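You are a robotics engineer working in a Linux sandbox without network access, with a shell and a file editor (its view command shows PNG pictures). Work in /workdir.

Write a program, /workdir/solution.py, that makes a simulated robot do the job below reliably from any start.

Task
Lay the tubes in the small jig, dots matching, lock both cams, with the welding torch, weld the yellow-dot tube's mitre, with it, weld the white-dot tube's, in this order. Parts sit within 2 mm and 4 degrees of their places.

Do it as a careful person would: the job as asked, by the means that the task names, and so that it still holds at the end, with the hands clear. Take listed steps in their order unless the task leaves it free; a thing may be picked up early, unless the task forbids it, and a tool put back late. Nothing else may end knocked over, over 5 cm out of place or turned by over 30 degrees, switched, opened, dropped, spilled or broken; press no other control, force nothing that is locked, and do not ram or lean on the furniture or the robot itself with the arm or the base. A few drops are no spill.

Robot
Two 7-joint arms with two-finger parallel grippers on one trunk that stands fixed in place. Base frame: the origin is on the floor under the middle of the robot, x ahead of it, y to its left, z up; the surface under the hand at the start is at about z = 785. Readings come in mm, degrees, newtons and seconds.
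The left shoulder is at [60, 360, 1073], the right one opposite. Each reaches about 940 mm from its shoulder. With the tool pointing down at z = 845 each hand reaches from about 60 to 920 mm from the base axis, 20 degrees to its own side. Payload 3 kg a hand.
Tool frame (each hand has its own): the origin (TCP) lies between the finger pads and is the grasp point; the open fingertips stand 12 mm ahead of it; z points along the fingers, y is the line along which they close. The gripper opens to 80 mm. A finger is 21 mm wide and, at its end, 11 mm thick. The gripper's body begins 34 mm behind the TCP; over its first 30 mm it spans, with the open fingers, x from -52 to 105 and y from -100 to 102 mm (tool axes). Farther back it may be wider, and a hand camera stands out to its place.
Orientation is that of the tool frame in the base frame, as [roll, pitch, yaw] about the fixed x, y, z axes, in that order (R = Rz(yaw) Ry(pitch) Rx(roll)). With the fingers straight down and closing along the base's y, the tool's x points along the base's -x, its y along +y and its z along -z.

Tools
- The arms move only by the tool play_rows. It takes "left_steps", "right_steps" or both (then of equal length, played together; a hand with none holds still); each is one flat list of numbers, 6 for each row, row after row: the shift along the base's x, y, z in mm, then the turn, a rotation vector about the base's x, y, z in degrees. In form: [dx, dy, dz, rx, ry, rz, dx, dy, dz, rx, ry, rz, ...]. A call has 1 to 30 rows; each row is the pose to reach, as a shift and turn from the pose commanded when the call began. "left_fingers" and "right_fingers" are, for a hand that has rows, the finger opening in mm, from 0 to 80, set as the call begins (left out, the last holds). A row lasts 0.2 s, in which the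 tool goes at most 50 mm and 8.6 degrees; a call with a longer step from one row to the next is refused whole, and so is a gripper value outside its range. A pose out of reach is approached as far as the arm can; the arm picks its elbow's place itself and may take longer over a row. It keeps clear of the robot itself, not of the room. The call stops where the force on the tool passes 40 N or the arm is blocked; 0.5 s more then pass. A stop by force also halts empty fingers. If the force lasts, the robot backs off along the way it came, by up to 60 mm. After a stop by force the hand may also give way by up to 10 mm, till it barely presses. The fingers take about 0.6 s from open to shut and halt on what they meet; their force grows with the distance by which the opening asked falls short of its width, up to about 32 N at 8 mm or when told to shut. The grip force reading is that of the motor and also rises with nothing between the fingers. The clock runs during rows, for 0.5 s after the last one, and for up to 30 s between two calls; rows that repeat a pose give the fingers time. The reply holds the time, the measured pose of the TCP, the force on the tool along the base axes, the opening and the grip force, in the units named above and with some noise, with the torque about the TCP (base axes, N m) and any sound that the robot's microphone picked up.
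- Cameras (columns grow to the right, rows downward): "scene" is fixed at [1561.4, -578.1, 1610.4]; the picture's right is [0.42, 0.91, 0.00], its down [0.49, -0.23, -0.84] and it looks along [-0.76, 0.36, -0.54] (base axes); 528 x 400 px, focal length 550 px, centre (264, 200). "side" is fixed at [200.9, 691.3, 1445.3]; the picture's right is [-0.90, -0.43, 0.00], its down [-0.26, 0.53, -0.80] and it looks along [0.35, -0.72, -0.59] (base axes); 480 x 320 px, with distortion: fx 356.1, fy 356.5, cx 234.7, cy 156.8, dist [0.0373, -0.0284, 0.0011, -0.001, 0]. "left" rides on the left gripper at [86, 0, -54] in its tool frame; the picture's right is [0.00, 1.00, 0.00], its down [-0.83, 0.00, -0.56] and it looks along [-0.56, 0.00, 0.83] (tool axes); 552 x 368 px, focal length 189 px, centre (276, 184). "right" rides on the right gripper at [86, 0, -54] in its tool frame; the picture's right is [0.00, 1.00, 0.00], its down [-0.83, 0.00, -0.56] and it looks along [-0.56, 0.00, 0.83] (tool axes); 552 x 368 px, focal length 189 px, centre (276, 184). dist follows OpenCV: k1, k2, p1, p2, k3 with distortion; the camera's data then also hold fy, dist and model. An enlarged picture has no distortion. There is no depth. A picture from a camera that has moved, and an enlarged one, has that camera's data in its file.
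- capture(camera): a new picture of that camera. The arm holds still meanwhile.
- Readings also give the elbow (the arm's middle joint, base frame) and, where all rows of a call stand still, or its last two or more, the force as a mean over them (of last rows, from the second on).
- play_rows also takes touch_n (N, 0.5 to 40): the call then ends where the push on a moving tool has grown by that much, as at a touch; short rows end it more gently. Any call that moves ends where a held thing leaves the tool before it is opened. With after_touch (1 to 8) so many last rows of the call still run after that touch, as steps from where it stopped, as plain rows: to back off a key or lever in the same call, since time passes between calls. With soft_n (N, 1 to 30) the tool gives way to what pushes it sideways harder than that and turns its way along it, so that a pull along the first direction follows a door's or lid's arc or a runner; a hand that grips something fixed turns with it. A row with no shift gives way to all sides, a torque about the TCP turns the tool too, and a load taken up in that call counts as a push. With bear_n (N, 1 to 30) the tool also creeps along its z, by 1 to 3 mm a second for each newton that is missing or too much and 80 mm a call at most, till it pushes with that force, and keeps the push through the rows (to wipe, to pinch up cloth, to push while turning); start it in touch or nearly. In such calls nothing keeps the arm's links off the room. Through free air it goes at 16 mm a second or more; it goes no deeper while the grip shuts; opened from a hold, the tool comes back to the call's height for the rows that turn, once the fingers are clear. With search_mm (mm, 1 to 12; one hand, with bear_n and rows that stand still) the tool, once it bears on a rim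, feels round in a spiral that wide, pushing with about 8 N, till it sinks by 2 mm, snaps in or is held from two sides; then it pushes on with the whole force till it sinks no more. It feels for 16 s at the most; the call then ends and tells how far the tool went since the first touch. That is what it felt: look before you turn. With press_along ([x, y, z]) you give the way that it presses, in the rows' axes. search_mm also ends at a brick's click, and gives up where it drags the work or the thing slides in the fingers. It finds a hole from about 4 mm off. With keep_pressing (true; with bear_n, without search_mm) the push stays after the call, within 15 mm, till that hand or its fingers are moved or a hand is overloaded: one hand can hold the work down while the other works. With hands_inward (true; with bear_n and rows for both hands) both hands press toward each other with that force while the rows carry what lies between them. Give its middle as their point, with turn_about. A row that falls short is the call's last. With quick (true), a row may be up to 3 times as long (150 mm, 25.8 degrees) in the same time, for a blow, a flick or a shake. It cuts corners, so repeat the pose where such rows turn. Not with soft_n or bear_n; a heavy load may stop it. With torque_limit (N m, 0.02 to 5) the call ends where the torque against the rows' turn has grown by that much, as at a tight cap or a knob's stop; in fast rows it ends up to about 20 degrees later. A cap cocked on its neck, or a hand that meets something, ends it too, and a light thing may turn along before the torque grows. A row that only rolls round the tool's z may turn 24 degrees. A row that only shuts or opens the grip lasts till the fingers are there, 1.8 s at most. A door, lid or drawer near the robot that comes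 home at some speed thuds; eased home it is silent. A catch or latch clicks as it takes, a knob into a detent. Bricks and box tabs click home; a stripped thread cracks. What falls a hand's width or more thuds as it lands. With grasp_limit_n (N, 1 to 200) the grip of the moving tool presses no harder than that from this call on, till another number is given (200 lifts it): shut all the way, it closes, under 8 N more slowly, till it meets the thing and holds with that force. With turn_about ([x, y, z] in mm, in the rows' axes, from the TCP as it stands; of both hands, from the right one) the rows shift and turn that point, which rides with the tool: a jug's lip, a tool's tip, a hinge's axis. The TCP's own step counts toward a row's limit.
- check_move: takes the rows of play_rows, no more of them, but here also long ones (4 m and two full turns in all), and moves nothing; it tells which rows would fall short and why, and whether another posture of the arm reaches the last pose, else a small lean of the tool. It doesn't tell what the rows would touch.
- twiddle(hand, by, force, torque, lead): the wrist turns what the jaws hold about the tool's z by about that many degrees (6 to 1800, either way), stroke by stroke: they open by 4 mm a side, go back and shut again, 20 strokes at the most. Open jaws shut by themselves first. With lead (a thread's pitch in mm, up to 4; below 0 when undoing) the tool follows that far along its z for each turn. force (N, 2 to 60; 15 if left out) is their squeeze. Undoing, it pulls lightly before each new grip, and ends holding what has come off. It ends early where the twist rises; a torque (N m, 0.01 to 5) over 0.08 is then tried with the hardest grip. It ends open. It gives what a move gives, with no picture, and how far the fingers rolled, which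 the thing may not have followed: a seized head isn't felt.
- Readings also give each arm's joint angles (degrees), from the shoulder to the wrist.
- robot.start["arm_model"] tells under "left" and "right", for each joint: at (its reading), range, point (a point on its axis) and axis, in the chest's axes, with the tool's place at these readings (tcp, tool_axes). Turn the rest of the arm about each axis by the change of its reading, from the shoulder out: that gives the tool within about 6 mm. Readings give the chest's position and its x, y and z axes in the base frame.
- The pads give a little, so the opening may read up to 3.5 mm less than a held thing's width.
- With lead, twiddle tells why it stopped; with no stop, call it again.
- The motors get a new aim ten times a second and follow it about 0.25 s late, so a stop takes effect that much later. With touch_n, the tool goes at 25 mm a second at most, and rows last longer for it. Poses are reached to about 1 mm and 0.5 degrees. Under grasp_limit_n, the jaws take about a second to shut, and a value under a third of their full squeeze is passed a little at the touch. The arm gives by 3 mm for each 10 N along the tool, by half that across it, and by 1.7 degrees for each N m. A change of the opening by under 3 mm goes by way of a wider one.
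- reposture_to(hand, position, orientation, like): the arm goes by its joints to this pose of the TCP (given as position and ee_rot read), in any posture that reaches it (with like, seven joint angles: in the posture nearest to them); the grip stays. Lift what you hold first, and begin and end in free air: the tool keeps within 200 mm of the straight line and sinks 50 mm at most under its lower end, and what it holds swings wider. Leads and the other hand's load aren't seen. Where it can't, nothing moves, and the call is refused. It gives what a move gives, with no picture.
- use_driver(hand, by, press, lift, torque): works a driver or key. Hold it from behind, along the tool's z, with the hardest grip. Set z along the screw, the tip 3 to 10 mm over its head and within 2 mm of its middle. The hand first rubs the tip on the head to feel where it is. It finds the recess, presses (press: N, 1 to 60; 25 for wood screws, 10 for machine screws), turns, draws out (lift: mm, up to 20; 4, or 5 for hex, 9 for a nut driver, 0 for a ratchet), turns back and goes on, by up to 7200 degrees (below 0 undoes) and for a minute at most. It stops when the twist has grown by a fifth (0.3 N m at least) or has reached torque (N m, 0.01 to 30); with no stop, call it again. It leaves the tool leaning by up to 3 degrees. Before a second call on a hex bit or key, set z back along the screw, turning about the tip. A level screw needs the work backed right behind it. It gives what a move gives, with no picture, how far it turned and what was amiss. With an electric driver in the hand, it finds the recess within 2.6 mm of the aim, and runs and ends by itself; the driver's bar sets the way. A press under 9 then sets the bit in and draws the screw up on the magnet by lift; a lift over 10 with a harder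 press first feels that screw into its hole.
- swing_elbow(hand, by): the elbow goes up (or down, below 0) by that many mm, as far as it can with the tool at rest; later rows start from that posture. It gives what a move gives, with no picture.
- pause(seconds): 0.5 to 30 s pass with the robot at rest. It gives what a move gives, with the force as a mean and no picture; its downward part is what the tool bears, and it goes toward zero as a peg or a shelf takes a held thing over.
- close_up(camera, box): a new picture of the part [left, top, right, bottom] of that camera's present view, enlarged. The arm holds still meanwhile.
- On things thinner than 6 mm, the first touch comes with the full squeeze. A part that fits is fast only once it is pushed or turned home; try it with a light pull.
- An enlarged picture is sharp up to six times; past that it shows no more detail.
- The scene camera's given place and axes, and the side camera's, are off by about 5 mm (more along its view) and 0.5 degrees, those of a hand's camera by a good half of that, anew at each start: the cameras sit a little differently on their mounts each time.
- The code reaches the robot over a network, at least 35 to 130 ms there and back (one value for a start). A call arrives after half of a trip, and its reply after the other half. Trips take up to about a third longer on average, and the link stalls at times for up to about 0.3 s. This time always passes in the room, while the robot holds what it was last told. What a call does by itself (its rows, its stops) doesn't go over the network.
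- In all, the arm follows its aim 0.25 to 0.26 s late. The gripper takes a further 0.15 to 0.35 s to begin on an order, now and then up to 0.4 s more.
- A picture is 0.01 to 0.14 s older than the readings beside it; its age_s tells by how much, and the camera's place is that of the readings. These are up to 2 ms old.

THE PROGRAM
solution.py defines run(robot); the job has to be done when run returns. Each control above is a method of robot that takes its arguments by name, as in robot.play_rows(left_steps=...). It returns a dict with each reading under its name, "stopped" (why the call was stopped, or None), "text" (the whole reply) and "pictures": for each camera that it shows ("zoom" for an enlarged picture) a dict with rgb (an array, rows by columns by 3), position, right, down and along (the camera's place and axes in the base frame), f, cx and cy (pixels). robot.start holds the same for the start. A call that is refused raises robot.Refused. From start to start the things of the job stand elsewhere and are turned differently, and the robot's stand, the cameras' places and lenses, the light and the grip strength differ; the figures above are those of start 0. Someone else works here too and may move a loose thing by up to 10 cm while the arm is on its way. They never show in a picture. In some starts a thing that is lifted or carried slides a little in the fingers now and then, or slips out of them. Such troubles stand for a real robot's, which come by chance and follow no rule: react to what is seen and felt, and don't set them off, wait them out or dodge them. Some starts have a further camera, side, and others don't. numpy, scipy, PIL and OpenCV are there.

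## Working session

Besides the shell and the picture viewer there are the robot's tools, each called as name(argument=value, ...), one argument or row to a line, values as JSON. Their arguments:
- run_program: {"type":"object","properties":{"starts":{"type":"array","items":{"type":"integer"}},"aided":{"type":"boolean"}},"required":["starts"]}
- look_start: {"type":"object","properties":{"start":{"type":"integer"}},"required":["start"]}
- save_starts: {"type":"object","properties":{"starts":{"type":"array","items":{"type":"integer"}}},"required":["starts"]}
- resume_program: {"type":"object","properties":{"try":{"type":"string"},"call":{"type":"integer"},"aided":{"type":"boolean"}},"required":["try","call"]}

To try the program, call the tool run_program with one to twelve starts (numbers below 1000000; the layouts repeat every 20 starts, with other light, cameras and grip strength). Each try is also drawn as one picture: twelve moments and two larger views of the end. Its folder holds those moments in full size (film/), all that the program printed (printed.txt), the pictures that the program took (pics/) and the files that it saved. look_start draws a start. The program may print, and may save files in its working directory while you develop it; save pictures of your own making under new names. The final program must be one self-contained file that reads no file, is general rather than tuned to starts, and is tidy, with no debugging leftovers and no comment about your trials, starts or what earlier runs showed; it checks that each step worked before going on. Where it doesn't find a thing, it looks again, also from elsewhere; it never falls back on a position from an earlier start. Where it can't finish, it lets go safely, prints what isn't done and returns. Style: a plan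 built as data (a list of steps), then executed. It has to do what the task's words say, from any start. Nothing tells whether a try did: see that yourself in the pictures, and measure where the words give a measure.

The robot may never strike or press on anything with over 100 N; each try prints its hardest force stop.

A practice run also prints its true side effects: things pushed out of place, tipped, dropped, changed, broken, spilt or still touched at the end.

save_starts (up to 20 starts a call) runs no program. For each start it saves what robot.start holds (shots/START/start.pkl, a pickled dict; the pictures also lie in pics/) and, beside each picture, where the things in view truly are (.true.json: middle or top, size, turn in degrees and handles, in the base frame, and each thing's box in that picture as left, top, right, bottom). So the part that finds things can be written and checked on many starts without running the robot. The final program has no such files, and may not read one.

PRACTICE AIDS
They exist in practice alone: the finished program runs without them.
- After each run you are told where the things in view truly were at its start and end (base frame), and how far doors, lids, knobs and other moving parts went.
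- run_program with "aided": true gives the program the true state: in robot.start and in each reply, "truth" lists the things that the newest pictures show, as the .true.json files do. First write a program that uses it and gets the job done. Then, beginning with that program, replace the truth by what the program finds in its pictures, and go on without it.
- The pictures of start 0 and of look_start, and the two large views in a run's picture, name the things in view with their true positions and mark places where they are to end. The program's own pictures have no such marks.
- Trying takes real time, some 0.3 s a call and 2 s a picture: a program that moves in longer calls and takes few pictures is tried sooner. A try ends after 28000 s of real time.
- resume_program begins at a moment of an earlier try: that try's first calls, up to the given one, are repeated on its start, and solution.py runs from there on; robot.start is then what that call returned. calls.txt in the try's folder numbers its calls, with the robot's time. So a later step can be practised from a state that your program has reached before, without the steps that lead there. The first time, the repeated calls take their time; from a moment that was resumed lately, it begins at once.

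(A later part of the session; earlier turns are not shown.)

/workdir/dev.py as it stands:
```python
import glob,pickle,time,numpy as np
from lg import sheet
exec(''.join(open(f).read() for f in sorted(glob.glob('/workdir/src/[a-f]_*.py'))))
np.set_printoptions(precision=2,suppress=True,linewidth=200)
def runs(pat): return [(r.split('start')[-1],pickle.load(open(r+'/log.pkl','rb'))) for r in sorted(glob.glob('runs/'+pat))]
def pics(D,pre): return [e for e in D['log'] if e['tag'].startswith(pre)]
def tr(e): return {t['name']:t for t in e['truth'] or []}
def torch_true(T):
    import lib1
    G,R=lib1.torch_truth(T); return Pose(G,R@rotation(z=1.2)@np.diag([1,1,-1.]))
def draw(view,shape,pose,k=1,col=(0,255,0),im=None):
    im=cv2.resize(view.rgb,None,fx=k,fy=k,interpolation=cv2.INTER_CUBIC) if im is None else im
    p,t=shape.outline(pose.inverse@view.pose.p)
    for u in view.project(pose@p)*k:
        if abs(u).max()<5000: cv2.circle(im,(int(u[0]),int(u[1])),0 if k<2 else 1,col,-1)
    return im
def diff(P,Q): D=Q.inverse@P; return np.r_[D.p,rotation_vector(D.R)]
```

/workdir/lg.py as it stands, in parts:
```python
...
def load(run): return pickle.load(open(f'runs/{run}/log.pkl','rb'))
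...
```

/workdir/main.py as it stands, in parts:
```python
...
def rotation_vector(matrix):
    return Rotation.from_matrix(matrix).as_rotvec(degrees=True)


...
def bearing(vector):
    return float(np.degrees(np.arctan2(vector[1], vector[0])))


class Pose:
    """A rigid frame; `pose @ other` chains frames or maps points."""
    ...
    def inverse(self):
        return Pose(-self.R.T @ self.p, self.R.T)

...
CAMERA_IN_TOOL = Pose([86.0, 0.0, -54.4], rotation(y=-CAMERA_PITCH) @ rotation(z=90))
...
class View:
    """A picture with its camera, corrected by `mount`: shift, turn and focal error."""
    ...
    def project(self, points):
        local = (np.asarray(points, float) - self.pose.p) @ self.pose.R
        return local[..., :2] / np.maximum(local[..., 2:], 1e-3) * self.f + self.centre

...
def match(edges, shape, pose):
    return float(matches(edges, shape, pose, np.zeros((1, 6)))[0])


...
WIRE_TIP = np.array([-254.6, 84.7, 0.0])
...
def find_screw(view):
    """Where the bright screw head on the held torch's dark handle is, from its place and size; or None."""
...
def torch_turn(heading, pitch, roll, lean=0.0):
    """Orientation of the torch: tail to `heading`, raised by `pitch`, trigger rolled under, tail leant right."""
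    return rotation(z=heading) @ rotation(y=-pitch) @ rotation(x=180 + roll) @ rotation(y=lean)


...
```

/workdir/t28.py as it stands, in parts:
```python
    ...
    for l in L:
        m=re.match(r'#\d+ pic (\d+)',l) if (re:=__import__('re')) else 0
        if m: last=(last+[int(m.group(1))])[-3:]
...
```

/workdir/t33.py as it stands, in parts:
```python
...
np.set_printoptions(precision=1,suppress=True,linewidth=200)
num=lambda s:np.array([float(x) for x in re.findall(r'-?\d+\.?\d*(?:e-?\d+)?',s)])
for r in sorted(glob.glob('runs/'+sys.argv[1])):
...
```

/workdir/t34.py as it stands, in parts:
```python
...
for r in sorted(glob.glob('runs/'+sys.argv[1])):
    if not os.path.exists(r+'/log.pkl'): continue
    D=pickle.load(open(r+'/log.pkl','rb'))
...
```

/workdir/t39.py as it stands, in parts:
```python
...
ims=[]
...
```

```bash
cd /workdir && cat src/a_core.py src/e_torch.py src/f_jig.py; cat hook.py; cat build.sh; cat x11.py
```

```text
from itertools import product

import cv2
import numpy as np
from scipy.optimize import least_squares
from scipy.spatial.transform import Rotation


# ---------------------------------------------------------------- geometry

def rotation(x=0.0, y=0.0, z=0.0):
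    """Matrix of a rotation vector given in degrees."""
    return Rotation.from_rotvec([x, y, z], degrees=True).as_matrix()


def rotation_vector(matrix):
    return Rotation.from_matrix(matrix).as_rotvec(degrees=True)


def norm(vector):
    return float(np.linalg.norm(vector))


def unit(vectors):
    vectors = np.asarray(vectors, float)
    return vectors / np.maximum(np.linalg.norm(vectors, axis=-1, keepdims=True), 1e-9)


def wrap(angle):
    return (angle + 180.0) % 360.0 - 180.0


def bearing(vector):
    return float(np.degrees(np.arctan2(vector[1], vector[0])))


class Pose:
    """A rigid frame; `pose @ other` chains frames or maps points."""

    def __init__(self, p=(0.0, 0.0, 0.0), R=None):
        self.p = np.array(p, float)
        self.R = np.eye(3) if R is None else R

    def __matmul__(self, other):
        if isinstance(other, Pose):
            return Pose(self.p + self.R @ other.p, self.R @ other.R)
        return np.asarray(other, float) @ self.R.T + self.p

    @property
    def inverse(self):
        return Pose(-self.R.T @ self.p, self.R.T)

    @property
    def yaw(self):
        return bearing(self.R[:, 0])

    def shifted(self, vector):
        return Pose(self.p + vector, self.R)

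    def raised(self, dz):
        return self.shifted([0.0, 0.0, dz])

    def at_height(self, z):
        return self.raised(z - self.p[2])

    def gap_to(self, other):
        """Distance in mm and angle in degrees to another pose."""
        return norm(other.p - self.p), norm(rotation_vector(other.R @ self.R.T))


DOWN = np.diag([-1.0, 1.0, -1.0])
CAMERA_PITCH = 34.2
CAMERA_IN_TOOL = Pose([86.0, 0.0, -54.4], rotation(y=-CAMERA_PITCH) @ rotation(z=90))


# ---------------------------------------------------------------- pictures

class View:
    """A picture with its camera, corrected by `mount`: shift, turn and focal error."""

    def __init__(self, picture, mount, stated=None):
        self.picture = picture
        self.rgb = picture['rgb']
        stated = stated or Pose(picture['position'], np.c_[picture['right'], picture['down'], picture['along']])
        self.pose = stated @ Pose(mount[:3], rotation(*mount[3:6]))
        self.f = picture['f'] * (1.0 + mount[6] / 100.0)
        self.centre = np.array([picture['cx'], picture['cy']])

    def project(self, points):
        local = (np.asarray(points, float) - self.pose.p) @ self.pose.R
        return local[..., :2] / np.maximum(local[..., 2:], 1e-3) * self.f + self.centre

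    def rays(self, pixels):
        flat = (np.asarray(pixels, float) - self.centre) / self.f
        return unit(np.concatenate([flat, np.ones_like(flat[..., :1])], -1) @ self.pose.R.T)

    def sample(self, image, points):
        """Values of an image of this view at 3-D points; zero outside the picture."""
        pixels = (self.project(points) - 0.5).astype(np.float32)
        grid = pixels.reshape(-1, pixels.shape[-2], 2)
        values = cv2.remap(image, grid, None, cv2.INTER_LINEAR)
        return values.reshape(pixels.shape[:-1] + image.shape[2:])


# ---------------------------------------------------------------- the torch

class Rods:
    """Round bodies, each a chain of (x, y, radius) in the plane z = 0, with rims that show as edges."""

    def __init__(self, chains, rims=(), spacing=3.0):
        rows = []
        for chain in chains:
            for start, end in zip(np.array(chain[:-1]), np.array(chain[1:])):
                length = norm(end[:2] - start[:2])
                count = max(1, round(length / spacing))
                rows += [np.r_[start + (end - start) * (k + 0.5) / count, (end - start) / length]
                         for k in range(count)]
        x, y, self.radii, dx, dy, self.tapers = np.array(rows).T
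        self.centres, self.axes = np.c_[x, y, 0 * x], np.c_[dx, dy, 0 * x]
        rows = []
        for (x, y, radius), facing in rims:
            axis = np.r_[facing, 0.0]
            for angle in range(0, 360, 20):
                spoke = rotation(*(unit(axis) * angle))[:, 2]
                rows.append(([x, y, 0] + radius * spoke, np.cross(unit(axis), spoke), spoke, axis))
        self.rims = np.moveaxis(np.array(rows), 1, 0)

    def outline(self, eye):
        """Points and directions of the silhouette and the rims as they show from `eye`."""
        sight = eye - self.centres
        side = np.cross(self.axes, sight)
        offside = np.linalg.norm(side, axis=1, keepdims=True)
        toward = np.cross(side, self.axes) / offside
        lean = np.clip((self.radii + self.tapers * (sight * self.axes).sum(1))[:, None] / offside, -1, 1)
        normals = [lean * toward + sign * np.sqrt(1 - lean ** 2) * side / offside for sign in (1, -1)]
        points, tangents, spokes, ends = self.rims
        sight = unit(eye - points)
        shown = np.maximum((sight * spokes).sum(1), (sight * ends).sum(1)) > 0.1
        return (np.vstack([self.centres + n * self.radii[:, None] for n in normals] + [points[shown]]),
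                np.vstack([self.axes + n * self.tapers[:, None] for n in normals] + [tangents[shown]]))


# The torch's frame: the origin is the handle's middle, x points to the cable, y to the trigger.
BEND = 50.0
NOZZLE_AXIS = rotation(z=-BEND) @ [-1.0, 0.0, 0.0]
WIRE_TIP = np.array([-254.6, 84.7, 0.0])
HANDLE_RADIUS = 18.5
SCREW = np.array([-59.7, 0.0, -HANDLE_RADIUS])
SCREW_RADIUS = 2.3


def on_nozzle(behind_tip, radius):
    return (*(WIRE_TIP - behind_tip * NOZZLE_AXIS)[:2], radius)


HANDLE_RODS = [[(-85, 0, 10.5), (-76, 0, 16), (-45, 0, 18), (-25, 0, 16.3), (45, 0, 16.6), (62, 0, 18)],
               [(-62, 26, 4.3), (-16, 26, 4.3)], [(-97, 0, 9.3), (-85, 0, 9.3)]]
HANDLE_RIMS = [((-97, 0, 9.3), (-1, 0)), ((-85, 0, 9.5), (1e-3, 0)), ((-14, 26, 3.5), (1, 0))]
NECK_ROD = ([(-98, 0, 6.8)]
            + [(-166 - 38 * np.sin(a), 38 - 38 * np.cos(a), 6.8) for a in np.radians(np.arange(0, 51, 10))]
            + [on_nozzle(70, 6.8)])
NOZZLE_ROD = [on_nozzle(63, 9.5), on_nozzle(26.8, 9.5), on_nozzle(10.8, 7)]
NOZZLE_RIMS = [(on_nozzle(10.8, 7), NOZZLE_AXIS[:2]), (on_nozzle(64.3, 9.5), 1e-3 * NOZZLE_AXIS[:2])]
HANDLE = Rods(HANDLE_RODS, HANDLE_RIMS)
TORCH = Rods(HANDLE_RODS + [NECK_ROD, NOZZLE_ROD], HANDLE_RIMS + NOZZLE_RIMS)
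SWAN_NECK = Rods([NECK_ROD[1:], NOZZLE_ROD], NOZZLE_RIMS)
NOZZLE = Rods([NOZZLE_ROD], NOZZLE_RIMS, spacing=1.5)
TRIGGER_MIDDLE = np.array([-40.0, 25.0, 0.0])


def search_torch(views, centre, half_x, half_y):
    """Pose and match of the torch lying on the table, found by way of its red trigger."""
    step = 2.0
    grid = plane_grid([centre[0], centre[1], TABLE_Z + HANDLE_RADIUS], half_x, half_y, step)
    red = sum(tint(view.sample(view.rgb, grid), 'red') for view in views)
    red = np.maximum(cv2.GaussianBlur(red, (0, 0), 1) - cv2.GaussianBlur(red, (0, 0), 6) - 8, 0)
    coarse, fine = ([Edges(view, blur) for view in views] for blur in (1.8, 1.0))
    found = []
    for index in peaks(cv2.GaussianBlur(red, (0, 0), 6), 8, 15):
        turns = [Pose(grid[index], rotation(z=yaw) @ rotation(x=side)) @ Pose(-TRIGGER_MIDDLE)
                 for yaw in range(0, 360, 3) for side in (0, 180)]
        for pose in sorted(turns, key=lambda pose: -match(coarse, TORCH, pose))[:2]:
            found.append(fit(coarse, TORCH, pose, (7, 4, 0, 0, 0, 3), rounds=6))
    found = [fit(fine, TORCH, pose, (3, 1.5, 0, 2, 0.3, 1)) for pose, _ in best(found, 3)]
    return max(found, key=lambda item: item[1], default=(None, 0.0))


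def find_screw(view):
    """Where the bright screw head on the held torch's dark handle is, from its place and size; or None."""
    grey = view.rgb.mean(2).astype(np.float32)
    shade, found = np.log(grey + 10), []
    for radius in (6.5, 8, 10, 12.5, 15.5, 19):
        blobs = cv2.GaussianBlur(shade, (0, 0), 0.5 * radius) - cv2.GaussianBlur(shade, (0, 0), radius)
        for row, column in np.add(peaks(blobs[40:290, 230:322], 3, 15), [40, 230]):
            reach = int(1.7 * radius)
            dy, dx = np.mgrid[-reach:reach + 1, -reach:reach + 1]
            patch, spread = grey[row + dy, column + dx], np.hypot(dx, dy) / radius
            ring = patch[(spread > 1.35) & (spread < 1.7)]
            dark, bright = np.median(ring), np.median(patch[spread < 0.7])
            cover = np.clip(2 * (patch - dark) / max(bright - dark, 1) - 0.5, 0, 1) * (spread < 1.5)
            if bright < 1.2 * np.percentile(ring, 95) + 5:
                continue
            offsets = np.c_[dx.ravel(), dy.ravel()]
            moments = np.cov(offsets.T, aweights=cover.ravel() + 1e-9, ddof=0)
            across, down = 2 * np.sqrt(np.diag(moments))
            if 0.5 < down / across < 1.3 and cover.sum() > 0.93 * np.pi * across * down:
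                pixel = np.average(offsets, 0, cover.ravel()) + [column + 0.5, row + 0.5]
                ray = view.rays(pixel)
                depth = SCREW_RADIUS * view.f / (across - 0.6) / (ray @ view.pose.R[:, 2])
                found.append((np.log(bright / (dark + 5)) - abs(np.log(across / radius)), view.pose.p + depth * ray))
    return max(found, key=lambda item: item[0], default=(0, None))[1]


# ---------------------------------------------------------------- cams, cable and beads

class Cam:
    """A cam lever; its angle is 0 when open and 90 when locked."""

    def __init__(self, colour, side):
        self.colour, self.side = colour, side

    def knob(self, angle):
        """Pose of the knob's middle in the jig's frame."""
        lever = Pose([67.5 * self.side, 147.5, 34.5], rotation(z=-angle * self.side))
        return lever @ Pose([-45.0 * self.side, 0, 0])


YELLOW_CAM, WHITE_CAM = Cam('yellow', -1), Cam('white', 1)


def cam_angle(view, jig, cam):
    """The lever's angle and how clearly its knob shows there."""
    angles, image = np.arange(-10.0, 105.0), tint(view.rgb, cam.colour)
    spokes = np.array([rotation(z=angle)[0] for angle in range(0, 360, 15)])
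    tops = np.array([(jig @ cam.knob(angle)).p + [0, 0, 9.5] for angle in angles])[:, None]
    edges = Edges(view, 1.5)
    rim = edges.strengths(tops + 9 * spokes, np.cross(spokes, [0, 0, 1.0]) + 0 * tops).mean(1)
    paint = view.sample(image, tops + 6 * spokes).mean(1)
    clearness = rim * paint / max(paint.max(), 1.0)
    return angles[clearness.argmax()], clearness.max()


def cable_across(view, jig):
    """From 0 to 1: how clearly a long dark band of the cable's width lies over the jig's plate."""
    shade = cv2.GaussianBlur(np.log(view.rgb.astype(np.float32).mean(2) + 10), (0, 0), 0.7)
    clearest = 0.0
    for yaw in range(0, 180, 5):
        grid = jig @ Pose([0, 85, 30], rotation(z=yaw)) @ plane_grid([0, 0, 0], 190, 190, 1.5)
        patch = cv2.blur(view.sample(shade, grid), (1, 7))
        rise = np.roll(patch, -1, 1) - np.roll(patch, 1, 1)
        sides = [cv2.dilate(np.roll(sign * rise, -5 * sign, 1), np.ones((1, 3))) for sign in (1, -1)]
        uneven = cv2.dilate(np.abs(np.roll(patch, -2, 0) - np.roll(patch, 2, 0)), np.ones((1, 5)))
        band = cv2.blur(np.clip((np.minimum(*sides) - 2 * uneven) / 0.15, 0, 1), (1, 50))
        local = jig.inverse @ grid
        on_plate = (np.abs(local[..., 0]) < 90) & (np.abs(local[..., 1] - 70) < 100)
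        clearest = max(clearest, band[on_plate].max())
    return clearest


def bead_shows(view, seam):
    """For points a millimetre apart along a seam: whether both flanks of a full bead run beside each."""
    ahead = unit(seam[-1] - seam[0])
    aside = np.outer([-1, 1], np.arange(3.3, 5.6, 0.25))[..., None] * np.cross([0, 0, 1.0], ahead)
    points = seam[:, None, None] + aside
    flanks = Edges(view, 1.5).strengths(points, ahead + 0 * points).max(2)
    return cv2.morphologyEx(flanks, cv2.MORPH_CLOSE, np.ones((3, 1))).min(1) > 0.3


# ======== development hooks ========
import pickle as _pk, sys as _sys, functools as _ft, time as _time
np.set_printoptions(precision=2,suppress=True,linewidth=200)
_STATES=[]; _LOG=[]; _ST={'stack':[]}
def _w(*a):
    with open('log.txt','a') as f: f.write(' '*len(_ST['stack'])+' '.join(_fmt(x) for x in a)+'\n')
def _fmt(x):
    if isinstance(x,Pose): return '<%s %s>'%(np.round(x.p,1),np.round(Rotation.from_matrix(x.R).as_euler('xyz',degrees=True),1))
    if isinstance(x,(tuple,list)): return '('+' '.join(_fmt(y) for y in x)+')'
    if isinstance(x,(float,np.floating)): return '%.2f'%x
    if isinstance(x,Part): return x.colour
    if isinstance(x,Cam): return x.colour+'cam'
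    if isinstance(x,(View,Job,dict)): return '.'
    return str(x)
class _Spy:
    def __init__(s,r): s.r=r; s.start=dict(r.start); s.Refused=r.Refused; s.n=0; s.last=r.start
    def __getattr__(s,k):
        def f(**a):
            s.n+=1
            _STATES.append((s.n-1,_freeze(_ST['job'])))
            try: r=getattr(s.r,k)(**a)
            except s.r.Refused as e: _w('REFUSED',k,str(e)); raise
            if k in('capture','close_up'):
                P=r['pictures'][a['camera'] if k=='capture' else 'zoom']; job=_ST['job']
                _LOG.append(dict(tag='/'.join(_ST['stack']),n=s.n,hand=a['camera'],pic=P,truth=r.get('truth'),mount=getattr(job,a['camera']).mount,jig=job.jig and (job.jig.p,job.jig.R),
                    left=(job.left.pose.p,job.left.pose.R),right=(job.right.pose.p,job.right.pose.R),held=job.torch_in_hand and (job.torch_in_hand.p,job.torch_in_hand.R)))
                _ST['T']={t['name']:t for t in r.get('truth') or []}
                _w('#%d pic %d'%(s.n,len(_LOG)-1),a['camera'])
                if _ST['stack'][-1:] and _ST['stack'][-1].startswith('survey'): _ST.setdefault('TT',{}).update(_ST['T'])
            else:
                s.last=r
                ex=[l for l in r['text'].split('\n') if not any(l.startswith(q) for q in('clock','left_','right_','chest','left joints','right joints','stops so'))]
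                if k!='pause' or ex:
                    hs=[h for h in('left','right') if h+'_steps' in a or a.get('hand')==h]
                    _w('#%d'%s.n,r['clock'],k[:4],*[(h[0],len(a.get(h+'_steps',[]))//6,r[h+'_position'],'F',r[h+'_wrist_force'],'T',np.array(r[h+'_ft_torque'])@Rotation.from_euler('xyz',r[h+'_ee_rot'],degrees=True).as_matrix(),'gap',r[h+'_finger_gap'],'q',[int(x) for x in r[h+'_joint angles']]) for h in hs],'!!' if ex else '',*ex)
            return r
        return f
def _trace(f,name):
    @_ft.wraps(f)
    def g(*a,**k):
        lab=name+''.join(':'+x.colour for x in a if isinstance(x,(Part,Cam)))
        _w('>',lab); _ST['stack'].append(lab)
        try: r=f(*a,**k)
        finally: _ST['stack'].pop()
        ex=_ST['job'].torch_in_hand if 'track' in name or 'tip' in name else None
        _w('<',lab,r,*(['tip in hand',ex@WIRE_TIP,ex] if ex else [])); return r
    return g
_SKIP={'welding_turn','guide_torch','tip','holds_part','holds_torch','torch_at','seam_point','trigger_pose','lifting_path','park','twist','room','other_parts'}
_orig={}
for _k,_v in list(vars(Job).items()):
    if callable(_v) and not _k.startswith('_') and _k not in _SKIP: _orig[_v]=_trace(_v,_k); setattr(Job,_k,_orig[_v])
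PLAN=[(t,_orig.get(f,f),*a) for t,f,*a in PLAN]
def _show(name):
    f=globals()[name]
    def g(*a,**k):
        r=f(*a,**k); _w('  =',name,r)
        if name in('search_fallen','search_part'):
            t=_ST.get('TT',{}).get({'red':'mitred bar'}.get(a[1].colour,a[1].name))
            if t and r: _w('   true',a[1].colour,'err',r.p-t['centre'],'tilt %.0f/%.0f'%(np.degrees(np.arccos(min(r.R[2,2],1))),t['tilt']),'q',match([Edges(v,1.2) for v in a[0]],a[1].shape,r))
            elif t and name=='search_fallen': _w('   true MISSED',t['centre'],t['tilt'])
        return r
    globals()[name]=g
for _k in('search_jig','calibrate','cable_across','search_part','search_fallen','sight_part','search_torch','cam_angle'): _show(_k)
_init=Job.__init__
def _init2(s,robot): _ST['job']=s; _init(s,robot)
Job.__init__=_init2
_run=run
def run(robot):
    t=_time.time()
    try: _run(_Spy(robot))
    finally: _pk.dump(dict(log=_LOG,states=_STATES),open('log.pkl','wb')); _w('real s',_time.time()-t)
def _thaw(v):
    if isinstance(v,tuple) and len(v)==2 and getattr(v[1],'shape',0)==(3,3): return Pose(*v)
    if isinstance(v,set): return {p for p in PARTS if p.colour in v}
    if isinstance(v,dict): return {{p.colour:p for p in (BAR,YELLOW,WHITE)}.get(k,k):_thaw(x) for k,x in v.items()}
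    return v
def _fr(v):
    if isinstance(v,Pose): return (v.p,v.R)
    if isinstance(v,set): return {k.colour for k in v}
    if isinstance(v,dict): return {getattr(k,'colour',k):_fr(x) for k,x in v.items()}
    return v
def _freeze(job):
    st={k:_fr(v) for k,v in vars(job).items() if k not in('rig','left','right') and not callable(v)}
    st['mounts']={h:getattr(job,h).mount for h in('left','right')}; return st
#!/bin/bash
cd /workdir; cat src/[a-h]_*.py > main.py; cat main.py hook.py "$@" > solution.py; python3 -c "import solution"
def probe(job):
    job.take_torch(); job.track_torch()
    for part,ps in((YELLOW,(50,62)),(WHITE,(66,54))):
      spot=job.seam_point(part,DIAGONAL/2,40)
      for h,p,l in [(h,p,l) for p,hs in zip(ps,((12,0,-12),(-12,0,12))) for h in hs for l in (-10,0)]:
        tw=job.twist; goal=job.torch_at(spot,torch_turn(job.jig.yaw+h,p,90,l))
        if job.right.spare_reach(goal)<-25: continue
        job.right.move(goal,speed=25,turn=5); job.track_torch(); T=job.right.mean_torque(4)
        torch=job.right.pose@job.torch_in_hand; R=torch.R
        f=least_squares(lambda a:rotation_vector(torch_turn(a[0],a[1],90,a[2])@R.T),[h,p,l]).x
        with open('probe.txt','a') as o: print(part.colour[0],*['%.0f'%x for x in (*f,job.twist)],'%.1f'%(job.twist-tw),*['%.2f'%x for x in T[1:]],'%.0f %.0f'%(job.right.spare_reach(job.right.pose),job.left.spare_reach(torch@TRIGGER_SPOT@FINGER_IN_TOOL.inverse)),'LOST'*(job.screw_in_hand is None),file=o)
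        if job.twist>9 or job.screw_in_hand is None: job.square_torch()
    job.put_torch_back()
PLAN=PLAN[:3]+[('probe',probe)]
```

```bash
cd /workdir && cat lw.py tq.py wv.py; grep -n "probe" runs/040_start49/log.txt | head; awk '/> probe/{f=1} f' runs/040_start49/log.txt | cut -c1-260 | head -90
```

```text
import sys,re
run,a,b=sys.argv[1],int(sys.argv[2]),int(sys.argv[3]); on=False
for l in open(f'runs/{run}/log.txt'):
    t=l.strip(); m=re.match(r'#(\d+)',t)
    if m: on=a<=int(m.group(1))<=b
    if on and not t.startswith('> track_torch') and not re.match(r'#\d+ pic',t):
        t=re.sub(r'(\.\d)0\b',r'\1',t); t=re.sub(r' +',' ',t)
        if '-q' not in sys.argv: t=re.sub(r' q \([^)]*\)','',t)
        print(t[:260])
import glob,re,sys
for r in sorted(glob.glob('runs/'+sys.argv[1])):
    out=[]; ctx=[]; lim=int(sys.argv[2]) if len(sys.argv)>2 else 60
    for l in open(r+'/log.txt'):
        t=re.sub(r' +',' ',l.strip())
        if t.startswith('> '):
            ctx.append(t[2:]); k=t[2:].split(':')[0]
            if k in('pick_torch','hover','square_torch','put_torch_back','weld_run','measure_jig'): out.append('|'+t[2:].replace('_torch','').upper()[:9])
        if t.startswith('< ') and ctx:
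            if t.startswith('< track_torch') and ctx[-2:-1] and ctx[-2].split(':')[0] in('hover','square_torch'): out.append('tw%.0f%s'%(-float(t.split('[')[-1].split()[1]),'' if 'True' in t else '?'))
            ctx.pop()
        m=re.match(r'#(\d+).*\(r .*T \[ ?(\S+) (\S+) (\S+?) ?\] gap (\S+)',t)
        if m and '(l ' not in t and float(m.group(5))<40 and ctx and ctx[-1].split(':')[0] in('hover','pick_torch'): out.append('(%s %s)'%(m.group(3),m.group(4)))
    print(r[5:],*out[:lim])
import glob,re,sys
for r in sorted(glob.glob('runs/'+sys.argv[1])):
    out=[]; n=0
    for l in open(r+'/log.txt'):
        t=re.sub(r' +',' ',l.strip()); m=re.match(r'#(\d+)',t)
        if m: n=int(m.group(1))
        if t.startswith('> weld:'): out.append('\n  '+t[2:]+'#%d'%n)
        if not out: continue
        if t.startswith('< mean_torque'): out.append('Ty'+t.split('[')[1].split()[1])
        for k,a in [('hover','H'),('measure_tip','M'),('line_up','L'),('face_torch','F'),('weld_stretches','W')]:
            if t.startswith('< '+k) and 'False' in t: out.append(a+'!%d'%n)
        if t.startswith('< measure_tip True'): out.append('M(tw %s)'%t.split('[')[-1].split()[1])
        for k,a in [('square_torch','SQ'),('put_torch_back','BACK'),('pick_torch','PICK'),('weld_run','RUN')]:
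            if t.startswith('> '+k): out.append(a+'%d'%n)
        if t.startswith('< bare_str'): out.append(t[t.index('('):])
        if 'weld_run' not in t and '!!' in t and 'click' not in t: out.append('['+t[t.index('!!')+3:][:50]+']')
    print(r[5:],*out)
```

```bash
cd /workdir && grep -n "take_torch" runs/040_start49/log.txt | head -3;  awk '/> take_torch/{f=1} f' runs/040_start49/log.txt | sed 's/  */ /g' | grep -v "pic\|> track" | cut -c1-250 | head -70
```

```text
21: > take_torch
38: < take_torch None
53:> take_torch
 > take_torch
 #15 25.40 play (l 2 (540.10 439.70 1055.40) F (0.10 -0.10 0.30) T [ 0.01 -0. 0.02] gap 80.00 q (-2 -9 -7 131 -1 57 -8)) 
 > find_torch
 #16 31.20 play (r 26 (652.70 -312.10 1136.90) F (-0.50 -0.40 0.30) T [-0.03 0.03 0.02] gap 80.00 q (0 13 5 89 -4 88 -13)) 
 = search_torch (<[ 676.8 -290.1 803.5] [-179.2 -0.1 34.4]> 0.53)
 < find_torch <[ 676.8 -290.1 803.5] [-179.2 -0.1 34.4]>
 #19 37.90 play (r 11 (686.20 -282.20 855.20) F (0.40 -0.20 -0.10) T [ 0.01 -0.02 0.02] gap 60.10 q (0 31 6 108 -5 40 -23)) 
 #22 40.40 play (r 2 (686.80 -282.60 838.40) F (-0.20 0.20 0.80) T [-0.01 0.01 -0.02] gap 60.10 q (0 32 6 108 -5 38 -24)) 
 #23 42.60 play (r 8 (686.80 -284.60 801.30) F (0.40 -0.30 0.20) T [0.02 0. 0.01] gap 60.10 q (0 37 6 108 -6 35 -24)) 
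 #24 44.40 play (r 4 (686.60 -284.20 801.80) F (0.50 0.70 0.50) T [ 0.02 0.01 -0.01] gap 35.10 q (0 37 6 108 -6 35 -23)) 
 #25 49.20 play (r 21 (688.20 -283.30 999.20) F (-0.20 -0.10 -7.90) T [ 0.23 -0.01 -0.06] gap 35.10 q (-20 28 20 95 28 74 -52)) 
 #26 54.00 play (r 21 (685.50 -283.70 1040.70) F (-0.50 0.30 -7.60) T [ 0.19 0.02 -0.07] gap 34.90 q (-29 43 27 78 43 102 -57)) 
 #27 58.40 play (r 19 (685.80 -282.40 1131.70) F (-1.20 0.20 -6.80) T [ 0.15 0.06 -0.1 ] gap 34.90 q (-38 37 34 86 60 101 -71)) 
 < take_torch None
< clear_jig None
> measure_jig
 > calibrate
 #28 62.80 play (l 19 (677.70 -34.90 930.80) F (-0.20 0.10 -0.40) T [ 0.03 -0.01 0.05] gap 80.00 q (27 40 7 80 -8 58 63)) 
 #31 68.00 play (l 17 (619.40 -13.20 939.80) F (-1.30 0.30 -1.20) T [0.01 0.01 0.02] gap 80.00 q (15 23 17 117 -21 14 16)) 
 #34 73.00 play (l 16 (664.20 -53.60 921.50) F (0.60 -0.10 0.30) T [ 0. -0.02 0.02] gap 80.00 q (8 45 33 83 -22 55 -43)) 
 #37 78.10 play (l 16 (645.30 -51.10 920.40) F (-0.40 1.00 -0.20) T [-0.01 0.02 -0.03] gap 80.00 q (2 48 44 82 -35 64 -105)) 
 = calibrate ([ 1.32 2.21 3.59 -0.16 -0.1 0.28 -0.03] <[664.3 -88.1 795.8] [ 0. 0. -0.1]>)
 < calibrate (. . . .)
< measure_jig None
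> take_torch
< take_torch None
< track_torch False tip in hand [251.85 -91.27 75.48] <[ 9.6 -0.5 4.4] [ -0.4 16.3 178.6]>
#42 84.10 play (r 17 (688.40 -105.90 1120.90) F (0.60 -1.80 -6.70) T [ 0.12 0.12 -0.11] gap 34.60 q (-20 40 36 78 50 91 -68)) !! right hand out of reach, approached as far as the arm can: row 11 (row 11: the arm would meet the other arm; short by 24.
< track_torch True tip in hand [263.48 -89.16 -10.07] <[10.4 -0.3 -2.1] [ -0.4 -1.6 179.1]>
#49 90.80 play (r 8 (688.50 -105.20 1121.30) F (0.40 -2.60 -5.70) T [ 0.15 0.11 -0.06] gap 34.60 q (-20 40 36 78 50 91 -67)) !! right hand out of reach, approached as far as the arm can: row 2 (row 2: the arm would meet the other arm; short by 7.0 mm
< track_torch True tip in hand [263.48 -89.16 -10.09] <[10.4 -0.3 -2.1] [ -0.4 -1.7 179.1]>
#56 97.40 play (r 8 (688.40 -105.30 1121.30) F (1.00 -2.50 -5.40) T [ 0.13 0.13 -0.06] gap 34.60 q (-20 40 36 78 50 91 -67)) !! right hand out of reach, approached as far as the arm can: row 1 (row 1: the arm would meet the other arm; short by 4.0 mm
< track_torch True tip in hand [263.5 -89.08 -10.19] <[10.4 -0.3 -2.1] [ -0.4 -1.7 179.1]>
#63 104.10 play (r 11 (688.40 -105.20 1121.30) F (-0.10 -2.00 -6.00) T [ 0.13 0.16 -0.07] gap 34.60 q (-20 40 36 78 50 91 -67)) !! right hand out of reach, approached as far as the arm can: row 2 (row 2: the arm would meet the other arm; short by 3.0
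< track_torch True tip in hand [263.53 -88.97 -10.3 ] <[10.4 -0.3 -2.1] [ -0.4 -1.7 179.1]>
#70 110.80 play (r 12 (688.40 -105.20 1121.30) F (-0.30 -3.40 -6.20) T [ 0.15 0.14 -0. ] gap 34.60 q (-20 40 36 78 50 91 -67)) !! right hand out of reach, approached as far as the arm can: row 2 (row 2: the arm would meet the other arm; short by 4.0 
< track_torch True tip in hand [263.54 -88.95 -10.42] <[10.4 -0.3 -2.1] [ -0.4 -1.7 179.1]>
#77 119.10 play (r 15 (695.50 -107.50 1118.80) F (-0.20 -1.80 -4.60) T [ 0.01 0.17 -0.09] gap 34.60 q (-28 28 41 101 76 70 -81)) !! right hand out of reach, approached as far as the arm can: row 10 (row 10: the arm would meet the other arm; short by 
< track_torch False tip in hand [263.54 -88.95 -10.42] <[10.4 -0.3 -2.1] [ -0.4 -1.7 179.1]>
> square_torch
 > face_torch
 #84 127.80 play (l 12 (724.10 178.20 1135.80) F (0.30 0.20 0.00) T [0.01 0.03 0.04] gap 0.00 q (-18 33 48 72 -24 84 -131)) 
 #85 131.20 repo (l 0 (726.90 178.60 1135.20) F (-0.10 -0.20 0.70) T [0.02 0.02 0.04] gap 0.00 q (-12 30 12 93 86 90 -80)) 
 #86 133.80 play (l 10 (723.20 -30.20 1146.60) F (0.80 0.10 0.20) T [ 0.02 0.03 -0.01] gap 0.00 q (2 34 19 86 92 70 -80)) 
 < face_torch True
 #87 137.00 play (l 13 (727.70 -77.00 1150.90) F (1.20 6.70 2.50) T [ 0.02 -0.11 0. ] gap 0.00 q (6 37 21 80 92 65 -78)) 
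 > back_away
 #88 140.60 play (l 15 (724.60 178.30 1133.00) F (-0.80 0.00 0.10) T [ 0.02 0. -0.02] gap 0.00 q (-12 29 12 94 86 90 -81)) 
 #89 141.70 play (l 2 (724.70 178.20 1132.90) F (-0.10 -1.00 0.70) T [ 0.01 0. -0.04] gap 0.00 q (-12 29 12 94 86 90 -81)) 
 #90 144.60 repo (l 0 (724.80 178.00 1132.80) F (0.40 0.20 -0.60) T [-0.01 0. 0.02] gap 0.00 q (17 25 -3 74 1 80 -45)) 
 < back_away None
 < track_torch False tip in hand [264.76 -86.76 5.76] <[10.9 -0.2 -0.9] [ -0. 1.5 179.6]>
< square_torch None
#93 148.30 play (r 9 (654.20 -51.60 1131.10) F (-0.10 -0.40 -8.00) T [ 0.01 -0.01 -0.22] gap 34.60 q (-26 17 44 111 84 58 -94)) 
< track_torch True tip in hand [264.74 -86.84 5.6 ] <[10.9 -0.2 -0.9] [ -0. 1.5 179.6]>
#100 155.60 play (r 5 (645.10 -97.10 1135.70) F (0.40 -0.30 -7.60) T [ 0.04 0.02 -0.17] gap 34.60 q (-32 12 44 119 97 66 -102)) 
< track_torch True tip in hand [264.75 -86.8 5.66] <[10.9 -0.2 -0.9] [ -0. 1.5 179.6]>
#107 163.50 play (r 8 (645.20 -42.30 1130.00) F (0.60 -0.10 -7.20) T [ 0.02 -0.04 -0.22] gap 34.60 q (-24 22 42 106 74 67 -91)) 
< track_torch True tip in hand [264.74 -86.83 5.87] <[10.9 -0.2 -0.9] [ -0. 1.5 179.6]>
#114 170.80 play (r 5 (646.40 -86.30 1136.10) F (-0.70 -0.80 -7.80) T [ 0.02 0.01 -0.17] gap 34.60 q (-30 20 43 110 82 73 -97)) 
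< track_torch True tip in hand [264.72 -86.87 5.86] <[10.9 -0.2 -0.9] [ -0. 1.5 179.5]>
#121 178.60 play (r 8 (635.00 -32.00 1129.10) F (0.20 0.10 -7.70) T [ 0.06 -0. -0.26] gap 34.60 q (-21 28 41 98 64 76 -88)) 
< track_torch True tip in hand [264.73 -86.84 5.91] <[10.9 -0.2 -0.9] [ -0. 1.5 179.6]>
#128 186.00 play (r 5 (645.00 -76.20 1136.60) F (0.00 -0.20 -7.70) T [ 0.08 0.02 -0.2 ] gap 34.60 q (-27 28 42 101 72 80 -93)) 
< track_torch True tip in hand [264.72 -86.88 5.87] <[10.9 -0.2 -0.9] [ -0. 1.5 179.5]>
#135 193.80 play (r 8 (749.40 -35.90 1134.20) F (-0.30 -0.50 -7.00) T [ 0.09 0.05 -0.24] gap 34.60 q (-10 50 36 62 53 81 -79)) 
< track_torch True tip in hand [264.72 -86.88 5.89] <[10.9 -0.2 -0.9] [ -0. 1.5 179.5]>
#142 200.90 play (r 4 (761.20 -81.70 1139.40) F (0.40 -0.60 -6.70) T [ 0.08 0.04 -0.23] gap 34.60 q (-17 50 38 67 60 82 -83)) 
< track_torch True tip in hand [264.71 -86.92 5.79] <[10.9 -0.2 -0.9] [ -0. 1.5 179.5]>
#149 208.80 play (r 8 (762.00 -40.90 1133.60) F (-0.10 -0.40 -7.70) T [ 0.06 0.04 -0.21] gap 34.60 q (-13 43 37 75 60 68 -82)) 
```

```bash
cd /workdir && ./build.sh && cat > t40.py <<'EOF'
import glob,re,sys,pickle
from main import *
rows=[]
for r in sorted(sum([glob.glob('runs/'+p) for p in sys.argv[1:]],[])):
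    L=pickle.load(open(r+'/log.pkl','rb'))['log']; last=None; out=[]
    for l in open(r+'/log.txt'):
        t=re.sub(r' +',' ',l.strip()); m=re.match(r'#\d+ pic (\d+)',t)
        if m: last=int(m.group(1))
        if t.startswith('< track_torch'):
            v=re.findall(r'-?\d+\.?\d*',t.split('<[')[1]); held=Pose([float(x) for x in v[:3]],Rotation.from_euler('xyz',[float(x) for x in v[3:6]],degrees=True).as_matrix())
        if t.startswith('< mean_torque'):
            T=[float(x) for x in re.findall(r'-?\d+\.?\d*',t)]; e=L[last]
            right=Pose(*e['right']); torch=right@held; jig=Pose(*e['jig'])
            f=least_squares(lambda a:rotation_vector(torch_turn(jig.yaw+a[0],a[1],90,a[2])@torch.R.T),[12,50,0]).x
            tip=torch@WIRE_TIP; tw=bearing([-held.R[0,0],held.R[2,0]])
            out.append('(%.0f,%.0f,%.0f tw%.0f: %.2f %.2f)'%(*f,tw,T[1],T[2])); rows.append((*f,*tip[:2],*T,tw))
    print(r[5:],'%.0f %.0f'%tuple(jig.p[:2]+[0,147.5]),*out[:12])
    del L
np.save('torques.npy',rows)
EOF
python3 t40.py '038_*' '039_start1*'
```

```text
038_start101 465 10 (12,44,11 tw-16: -0.05 -0.04) (12,44,6 tw-5: -0.04 -0.10)
038_start102 515 -40 (12,44,4 tw-3: -0.06 0.29) (12,44,5 tw-3: -0.05 0.29) (12,44,4 tw-3: -0.07 0.27) (12,44,7 tw-3: -0.06 0.26)
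038_start103 665 -39 (12,44,4 tw-5: -0.09 0.27) (12,44,8 tw-5: -0.03 0.25) (12,68,6 tw-6: -0.12 0.42) (16,68,8 tw-6: -0.13 0.43) (12,68,6 tw-7: -0.13 0.43) (16,68,9 tw-7: -0.12 0.41) (12,68,9 tw-18: -0.09 0.40) (16,68,13 tw-18: -0.11 0.38) (16,68,16 tw-18: -0.04 0.37) (12,68,10 tw-19: -0.10 0.42) (16,68,14 tw-19: -0.07 0.39) (16,68,16 tw-20: -0.05 0.37)
038_start105 615 60 (12,44,4 tw-3: -0.08 0.29) (12,44,7 tw-3: -0.05 0.27) (8,48,3 tw-3: -0.06 0.28)
038_start107 565 10 (12,44,1 tw1: -0.06 0.36) (12,44,2 tw0: -0.00 0.24) (12,44,-2 tw0: -0.03 0.27)
038_start110 665 109 (12,44,2 tw-1: -0.02 0.30) (12,44,-0 tw-1: -0.06 0.31) (12,44,3 tw-2: -0.01 0.29) (13,44,1 tw-2: -0.04 0.34) (4,56,1 tw2: 0.01 0.39) (8,60,-3 tw2: -0.07 0.46) (8,60,-1 tw2: -0.05 0.42)
038_start114 565 -41 (12,44,2 tw0: -0.03 0.32) (11,44,-2 tw6: -0.02 0.24) (12,44,-3 tw6: -0.04 0.24)
038_start116 565 109 (12,44,4 tw-4: -0.07 0.29) (12,44,6 tw-4: -0.04 0.27) (12,44,-1 tw6: -0.13 0.28) (12,44,5 tw6: -0.06 0.20)
039_start103 565 109
039_start110 565 109
```

```bash
cd /workdir && paste runs/039_start103/probe.txt runs/039_start110/probe.txt runs/039_start84/probe.txt | head -40
```

```text
0 48 14 -0.0 48.0 13.1 -4.6 0.9 0.021 0.081 0.164 36 -83	0 48 14 -0.1 47.8 12.4 -0.3 1.5 -0.013 0.109 0.154 49 -22	0 48 14 -0.0 48.1 14.2 0.0 0.0 0.045 0.045 -0.166 57 -42
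0 48 6 -0.7 47.6 5.4 -4.2 0.3 0.009 0.030 0.225 19 -57	0 48 6 -0.3 48.0 5.5 0.0 0.3 -0.007 0.064 0.237 28 1	0 48 6 -0.0 48.0 5.9 0.0 0.0 0.061 0.043 -0.180 32 -15
12 48 14 6.5 48.0 9.9 -4.1 0.1 0.044 0.010 0.208 1 -53	12 48 14 11.9 48.0 13.8 0.2 0.2 0.023 0.063 0.191 1 9	12 48 14 11.7 48.3 14.3 0.0 0.0 0.060 0.017 -0.167 6 -9
12 58 14 12.4 57.8 13.9 -3.8 0.3 0.043 -0.060 0.335 22 -21	12 48 6 12.1 48.0 13.1 0.4 0.2 0.007 0.062 0.195 -1 12	12 48 6 12.0 47.7 5.7 0.0 0.0 0.097 0.021 -0.180 1 29
12 58 6 11.9 57.9 6.2 -3.9 -0.1 0.049 -0.121 0.384 14 8	24 58 14 14.4 49.9 13.1 0.5 0.1 0.026 0.053 0.220 -0 27	24 58 14 23.1 57.1 13.1 0.0 0.0 0.082 0.080 -0.192 1 52
0 58 14 0.0 58.1 13.6 -3.7 0.2 0.009 0.050 0.331 79 -45	24 58 6 14.9 50.2 12.7 0.6 0.1 0.067 0.033 0.217 -0 33	24 58 6 22.2 56.3 5.0 0.0 0.0 0.061 0.080 -0.225 0 80
0 58 6 -0.1 58.1 5.6 -3.6 0.1 0.010 -0.039 0.370 63 -19	12 58 14 12.0 57.5 13.1 1.4 0.7 0.031 0.013 0.334 41 48	12 58 14 11.7 58.2 14.0 0.0 0.0 0.057 0.037 -0.206 42 27
0 68 14 0.3 67.5 13.9 -3.2 0.4 0.007 -0.001 0.373 120 -5	12 58 6 12.1 58.2 6.2 1.4 0.0 0.031 -0.054 0.394 23 74	12 58 6 12.2 58.5 6.3 0.0 0.0 0.040 0.059 -0.231 26 56
0 68 6 -0.0 68.2 6.0 -3.2 0.0 0.017 -0.051 0.427 110 18	0 58 14 -0.3 58.2 13.5 1.7 0.3 0.005 0.078 0.351 95 18	0 58 14 0.2 58.1 14.2 0.0 0.0 0.029 0.033 -0.195 95 1
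12 68 14 12.0 67.9 14.0 -3.2 -0.0 0.042 -0.067 0.392 64 11	0 58 6 -0.2 57.8 6.2 1.8 0.2 0.009 0.048 0.395 73 39	0 58 6 -0.1 58.0 6.2 0.0 0.0 0.043 0.043 -0.229 76 24
12 68 6 12.0 68.0 6.3 -3.3 -0.1 0.038 -0.153 0.401 60 40	0 68 14 0.4 67.8 13.2 2.2 0.3 0.012 0.023 0.474 131 65	0 68 14 -0.3 68.1 14.1 0.0 0.0 0.010 0.047 -0.237 136 42
24 68 14 23.9 68.1 14.4 -4.0 -0.7 0.102 -0.147 0.386 7 21	0 68 6 -0.4 68.2 6.0 2.3 0.1 0.020 0.015 0.467 118 82	0 68 6 0.2 68.1 6.4 0.0 0.0 0.000 0.049 -0.246 118 65
24 68 6 24.5 67.5 23.9 -21.4 -17.5 0.018 -0.097 0.341 8 49	12 68 14 12.0 68.1 13.8 2.3 0.0 0.036 -0.015 0.435 78 84	12 68 14 11.8 68.1 14.3 0.0 0.0 0.048 0.064 -0.233 80 63
24 78 14 24.1 77.1 21.0 -12.1 -6.9 -0.000 -0.123 0.391 40 42	12 68 6 12.5 66.9 6.2 2.6 0.3 0.026 -0.063 0.443 71 116	12 68 6 11.7 67.8 6.0 0.0 0.0 0.039 0.062 -0.257 71 90
24 78 6 24.7 77.4 17.5 -23.6 -11.5 -0.045 -0.173 0.415 37 76	24 68 14 23.7 68.1 13.8 2.7 0.0 0.083 -0.090 0.414 24 100	24 68 14 23.9 67.9 13.9 0.0 0.0 0.080 0.089 -0.200 23 77
12 78 14 12.2 77.7 14.0 -4.7 0.1 0.051 -0.115 0.402 100 42	24 68 6 24.2 67.7 6.2 2.6 -0.0 0.031 -0.128 0.431 19 130	24 68 6 23.9 68.2 6.0 0.0 0.0 0.063 0.072 -0.245 21 107
12 78 6 11.9 77.7 11.0 -9.8 -5.1 0.002 -0.121 0.442 103 70	24 78 14 24.0 78.0 13.8 2.7 0.0 0.041 -0.110 0.468 57 128	24 78 14 23.9 77.9 14.1 0.0 0.0 0.089 0.074 -0.213 58 102
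0 78 14 0.5 78.0 13.9 -10.0 -0.1 -0.036 -0.040 0.446 153 34	24 78 6 24.0 78.3 6.3 2.6 -0.0 0.038 -0.124 0.457 61 157	24 78 6 23.9 77.6 5.9 0.0 0.0 0.082 0.125 -0.244 61 131
0 78 6 -0.6 78.1 7.6 -11.2 -1.3 -0.050 -0.075 0.471 153 54	12 78 14 12.1 77.7 13.8 2.6 -0.0 0.020 -0.026 0.458 118 124	12 78 14 11.6 78.2 14.2 0.0 0.0 0.034 0.077 -0.223 119 99
	12 78 6 11.7 78.1 6.2 2.6 0.0 0.018 -0.068 0.469 116 149	12 78 6 11.7 78.0 6.3 0.0 0.0 0.033 0.065 -0.250 116 124
	0 78 14 0.5 77.9 14.0 2.6 -0.0 -0.010 0.005 0.457 168 106	0 78 14 -0.3 78.1 13.8 0.0 0.0 0.005 0.045 -0.233 174 85
	0 78 6 -0.3 78.2 6.0 2.6 0.0 -0.010 0.001 0.477 159 123	0 78 6 0.1 78.0 6.2 0.0 0.0 0.004 0.047 -0.269 164 107
```

```bash
cd /workdir && cat t39.py; cat > t41.py <<'EOF'
import glob,re,sys,pickle
from main import *
r=glob.glob('runs/'+sys.argv[1])[0]
L=pickle.load(open(r+'/log.pkl','rb'))['log']
E=[e for e in L if e['tag'].endswith('track_torch')]
a,b=int(sys.argv[2]),int(sys.argv[3]); ims=[]
for e in E[a:b]:
    im=e['pic']['rgb'][0:368,176:376].copy()
    view=View(e['pic'],e['mount'],Pose([-10.5,0,-1.5]).inverse@CAMERA_IN_TOOL); s=find_screw(view)
    if s is not None:
        u,v=view.project(s); cv2.circle(im,(int(u-176),int(v)),22,(255,0,0),1)
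    cv2.putText(im,'%d'%e['n'],(2,14),0,0.5,(255,255,0)); ims.append(im)
while len(ims)%8: ims.append(0*ims[0])
cv2.imwrite('v/m.png',np.vstack([np.hstack(ims[i:i+8]) for i in range(0,len(ims),8)])[...,::-1])
EOF
python3 t41.py 040_start84 6 30
```

```text
from dev import *
import sys
ims=[]
for pat in sys.argv[2:]:
  for name,D in runs(pat):
    E=[e for e in D['log'] if e['tag'].endswith('track_torch')]
    res=[find_screw(View(e['pic'],e['mount'],Pose([-10.5,0,-1.5]).inverse@CAMERA_IN_TOOL)) for e in E]
    print(name,len(E),''.join('.' if r is None else '#' for r in res))
    bad=[e for e,r in zip(E,res) if r is None]; good=[e for e,r in zip(E,res) if r is not None]
    for e in bad[:int(sys.argv[1])]+good[:1]:
        im=cv2.resize(e['pic']['rgb'][20:320,176:376],None,fx=1.35,fy=1.35,interpolation=cv2.INTER_CUBIC); cv2.putText(im,'%s #%d'%(name,e['n']),(2,14),0,.5,(0,255,0),2); ims.append(im)
sheet(ims,6,1)
```

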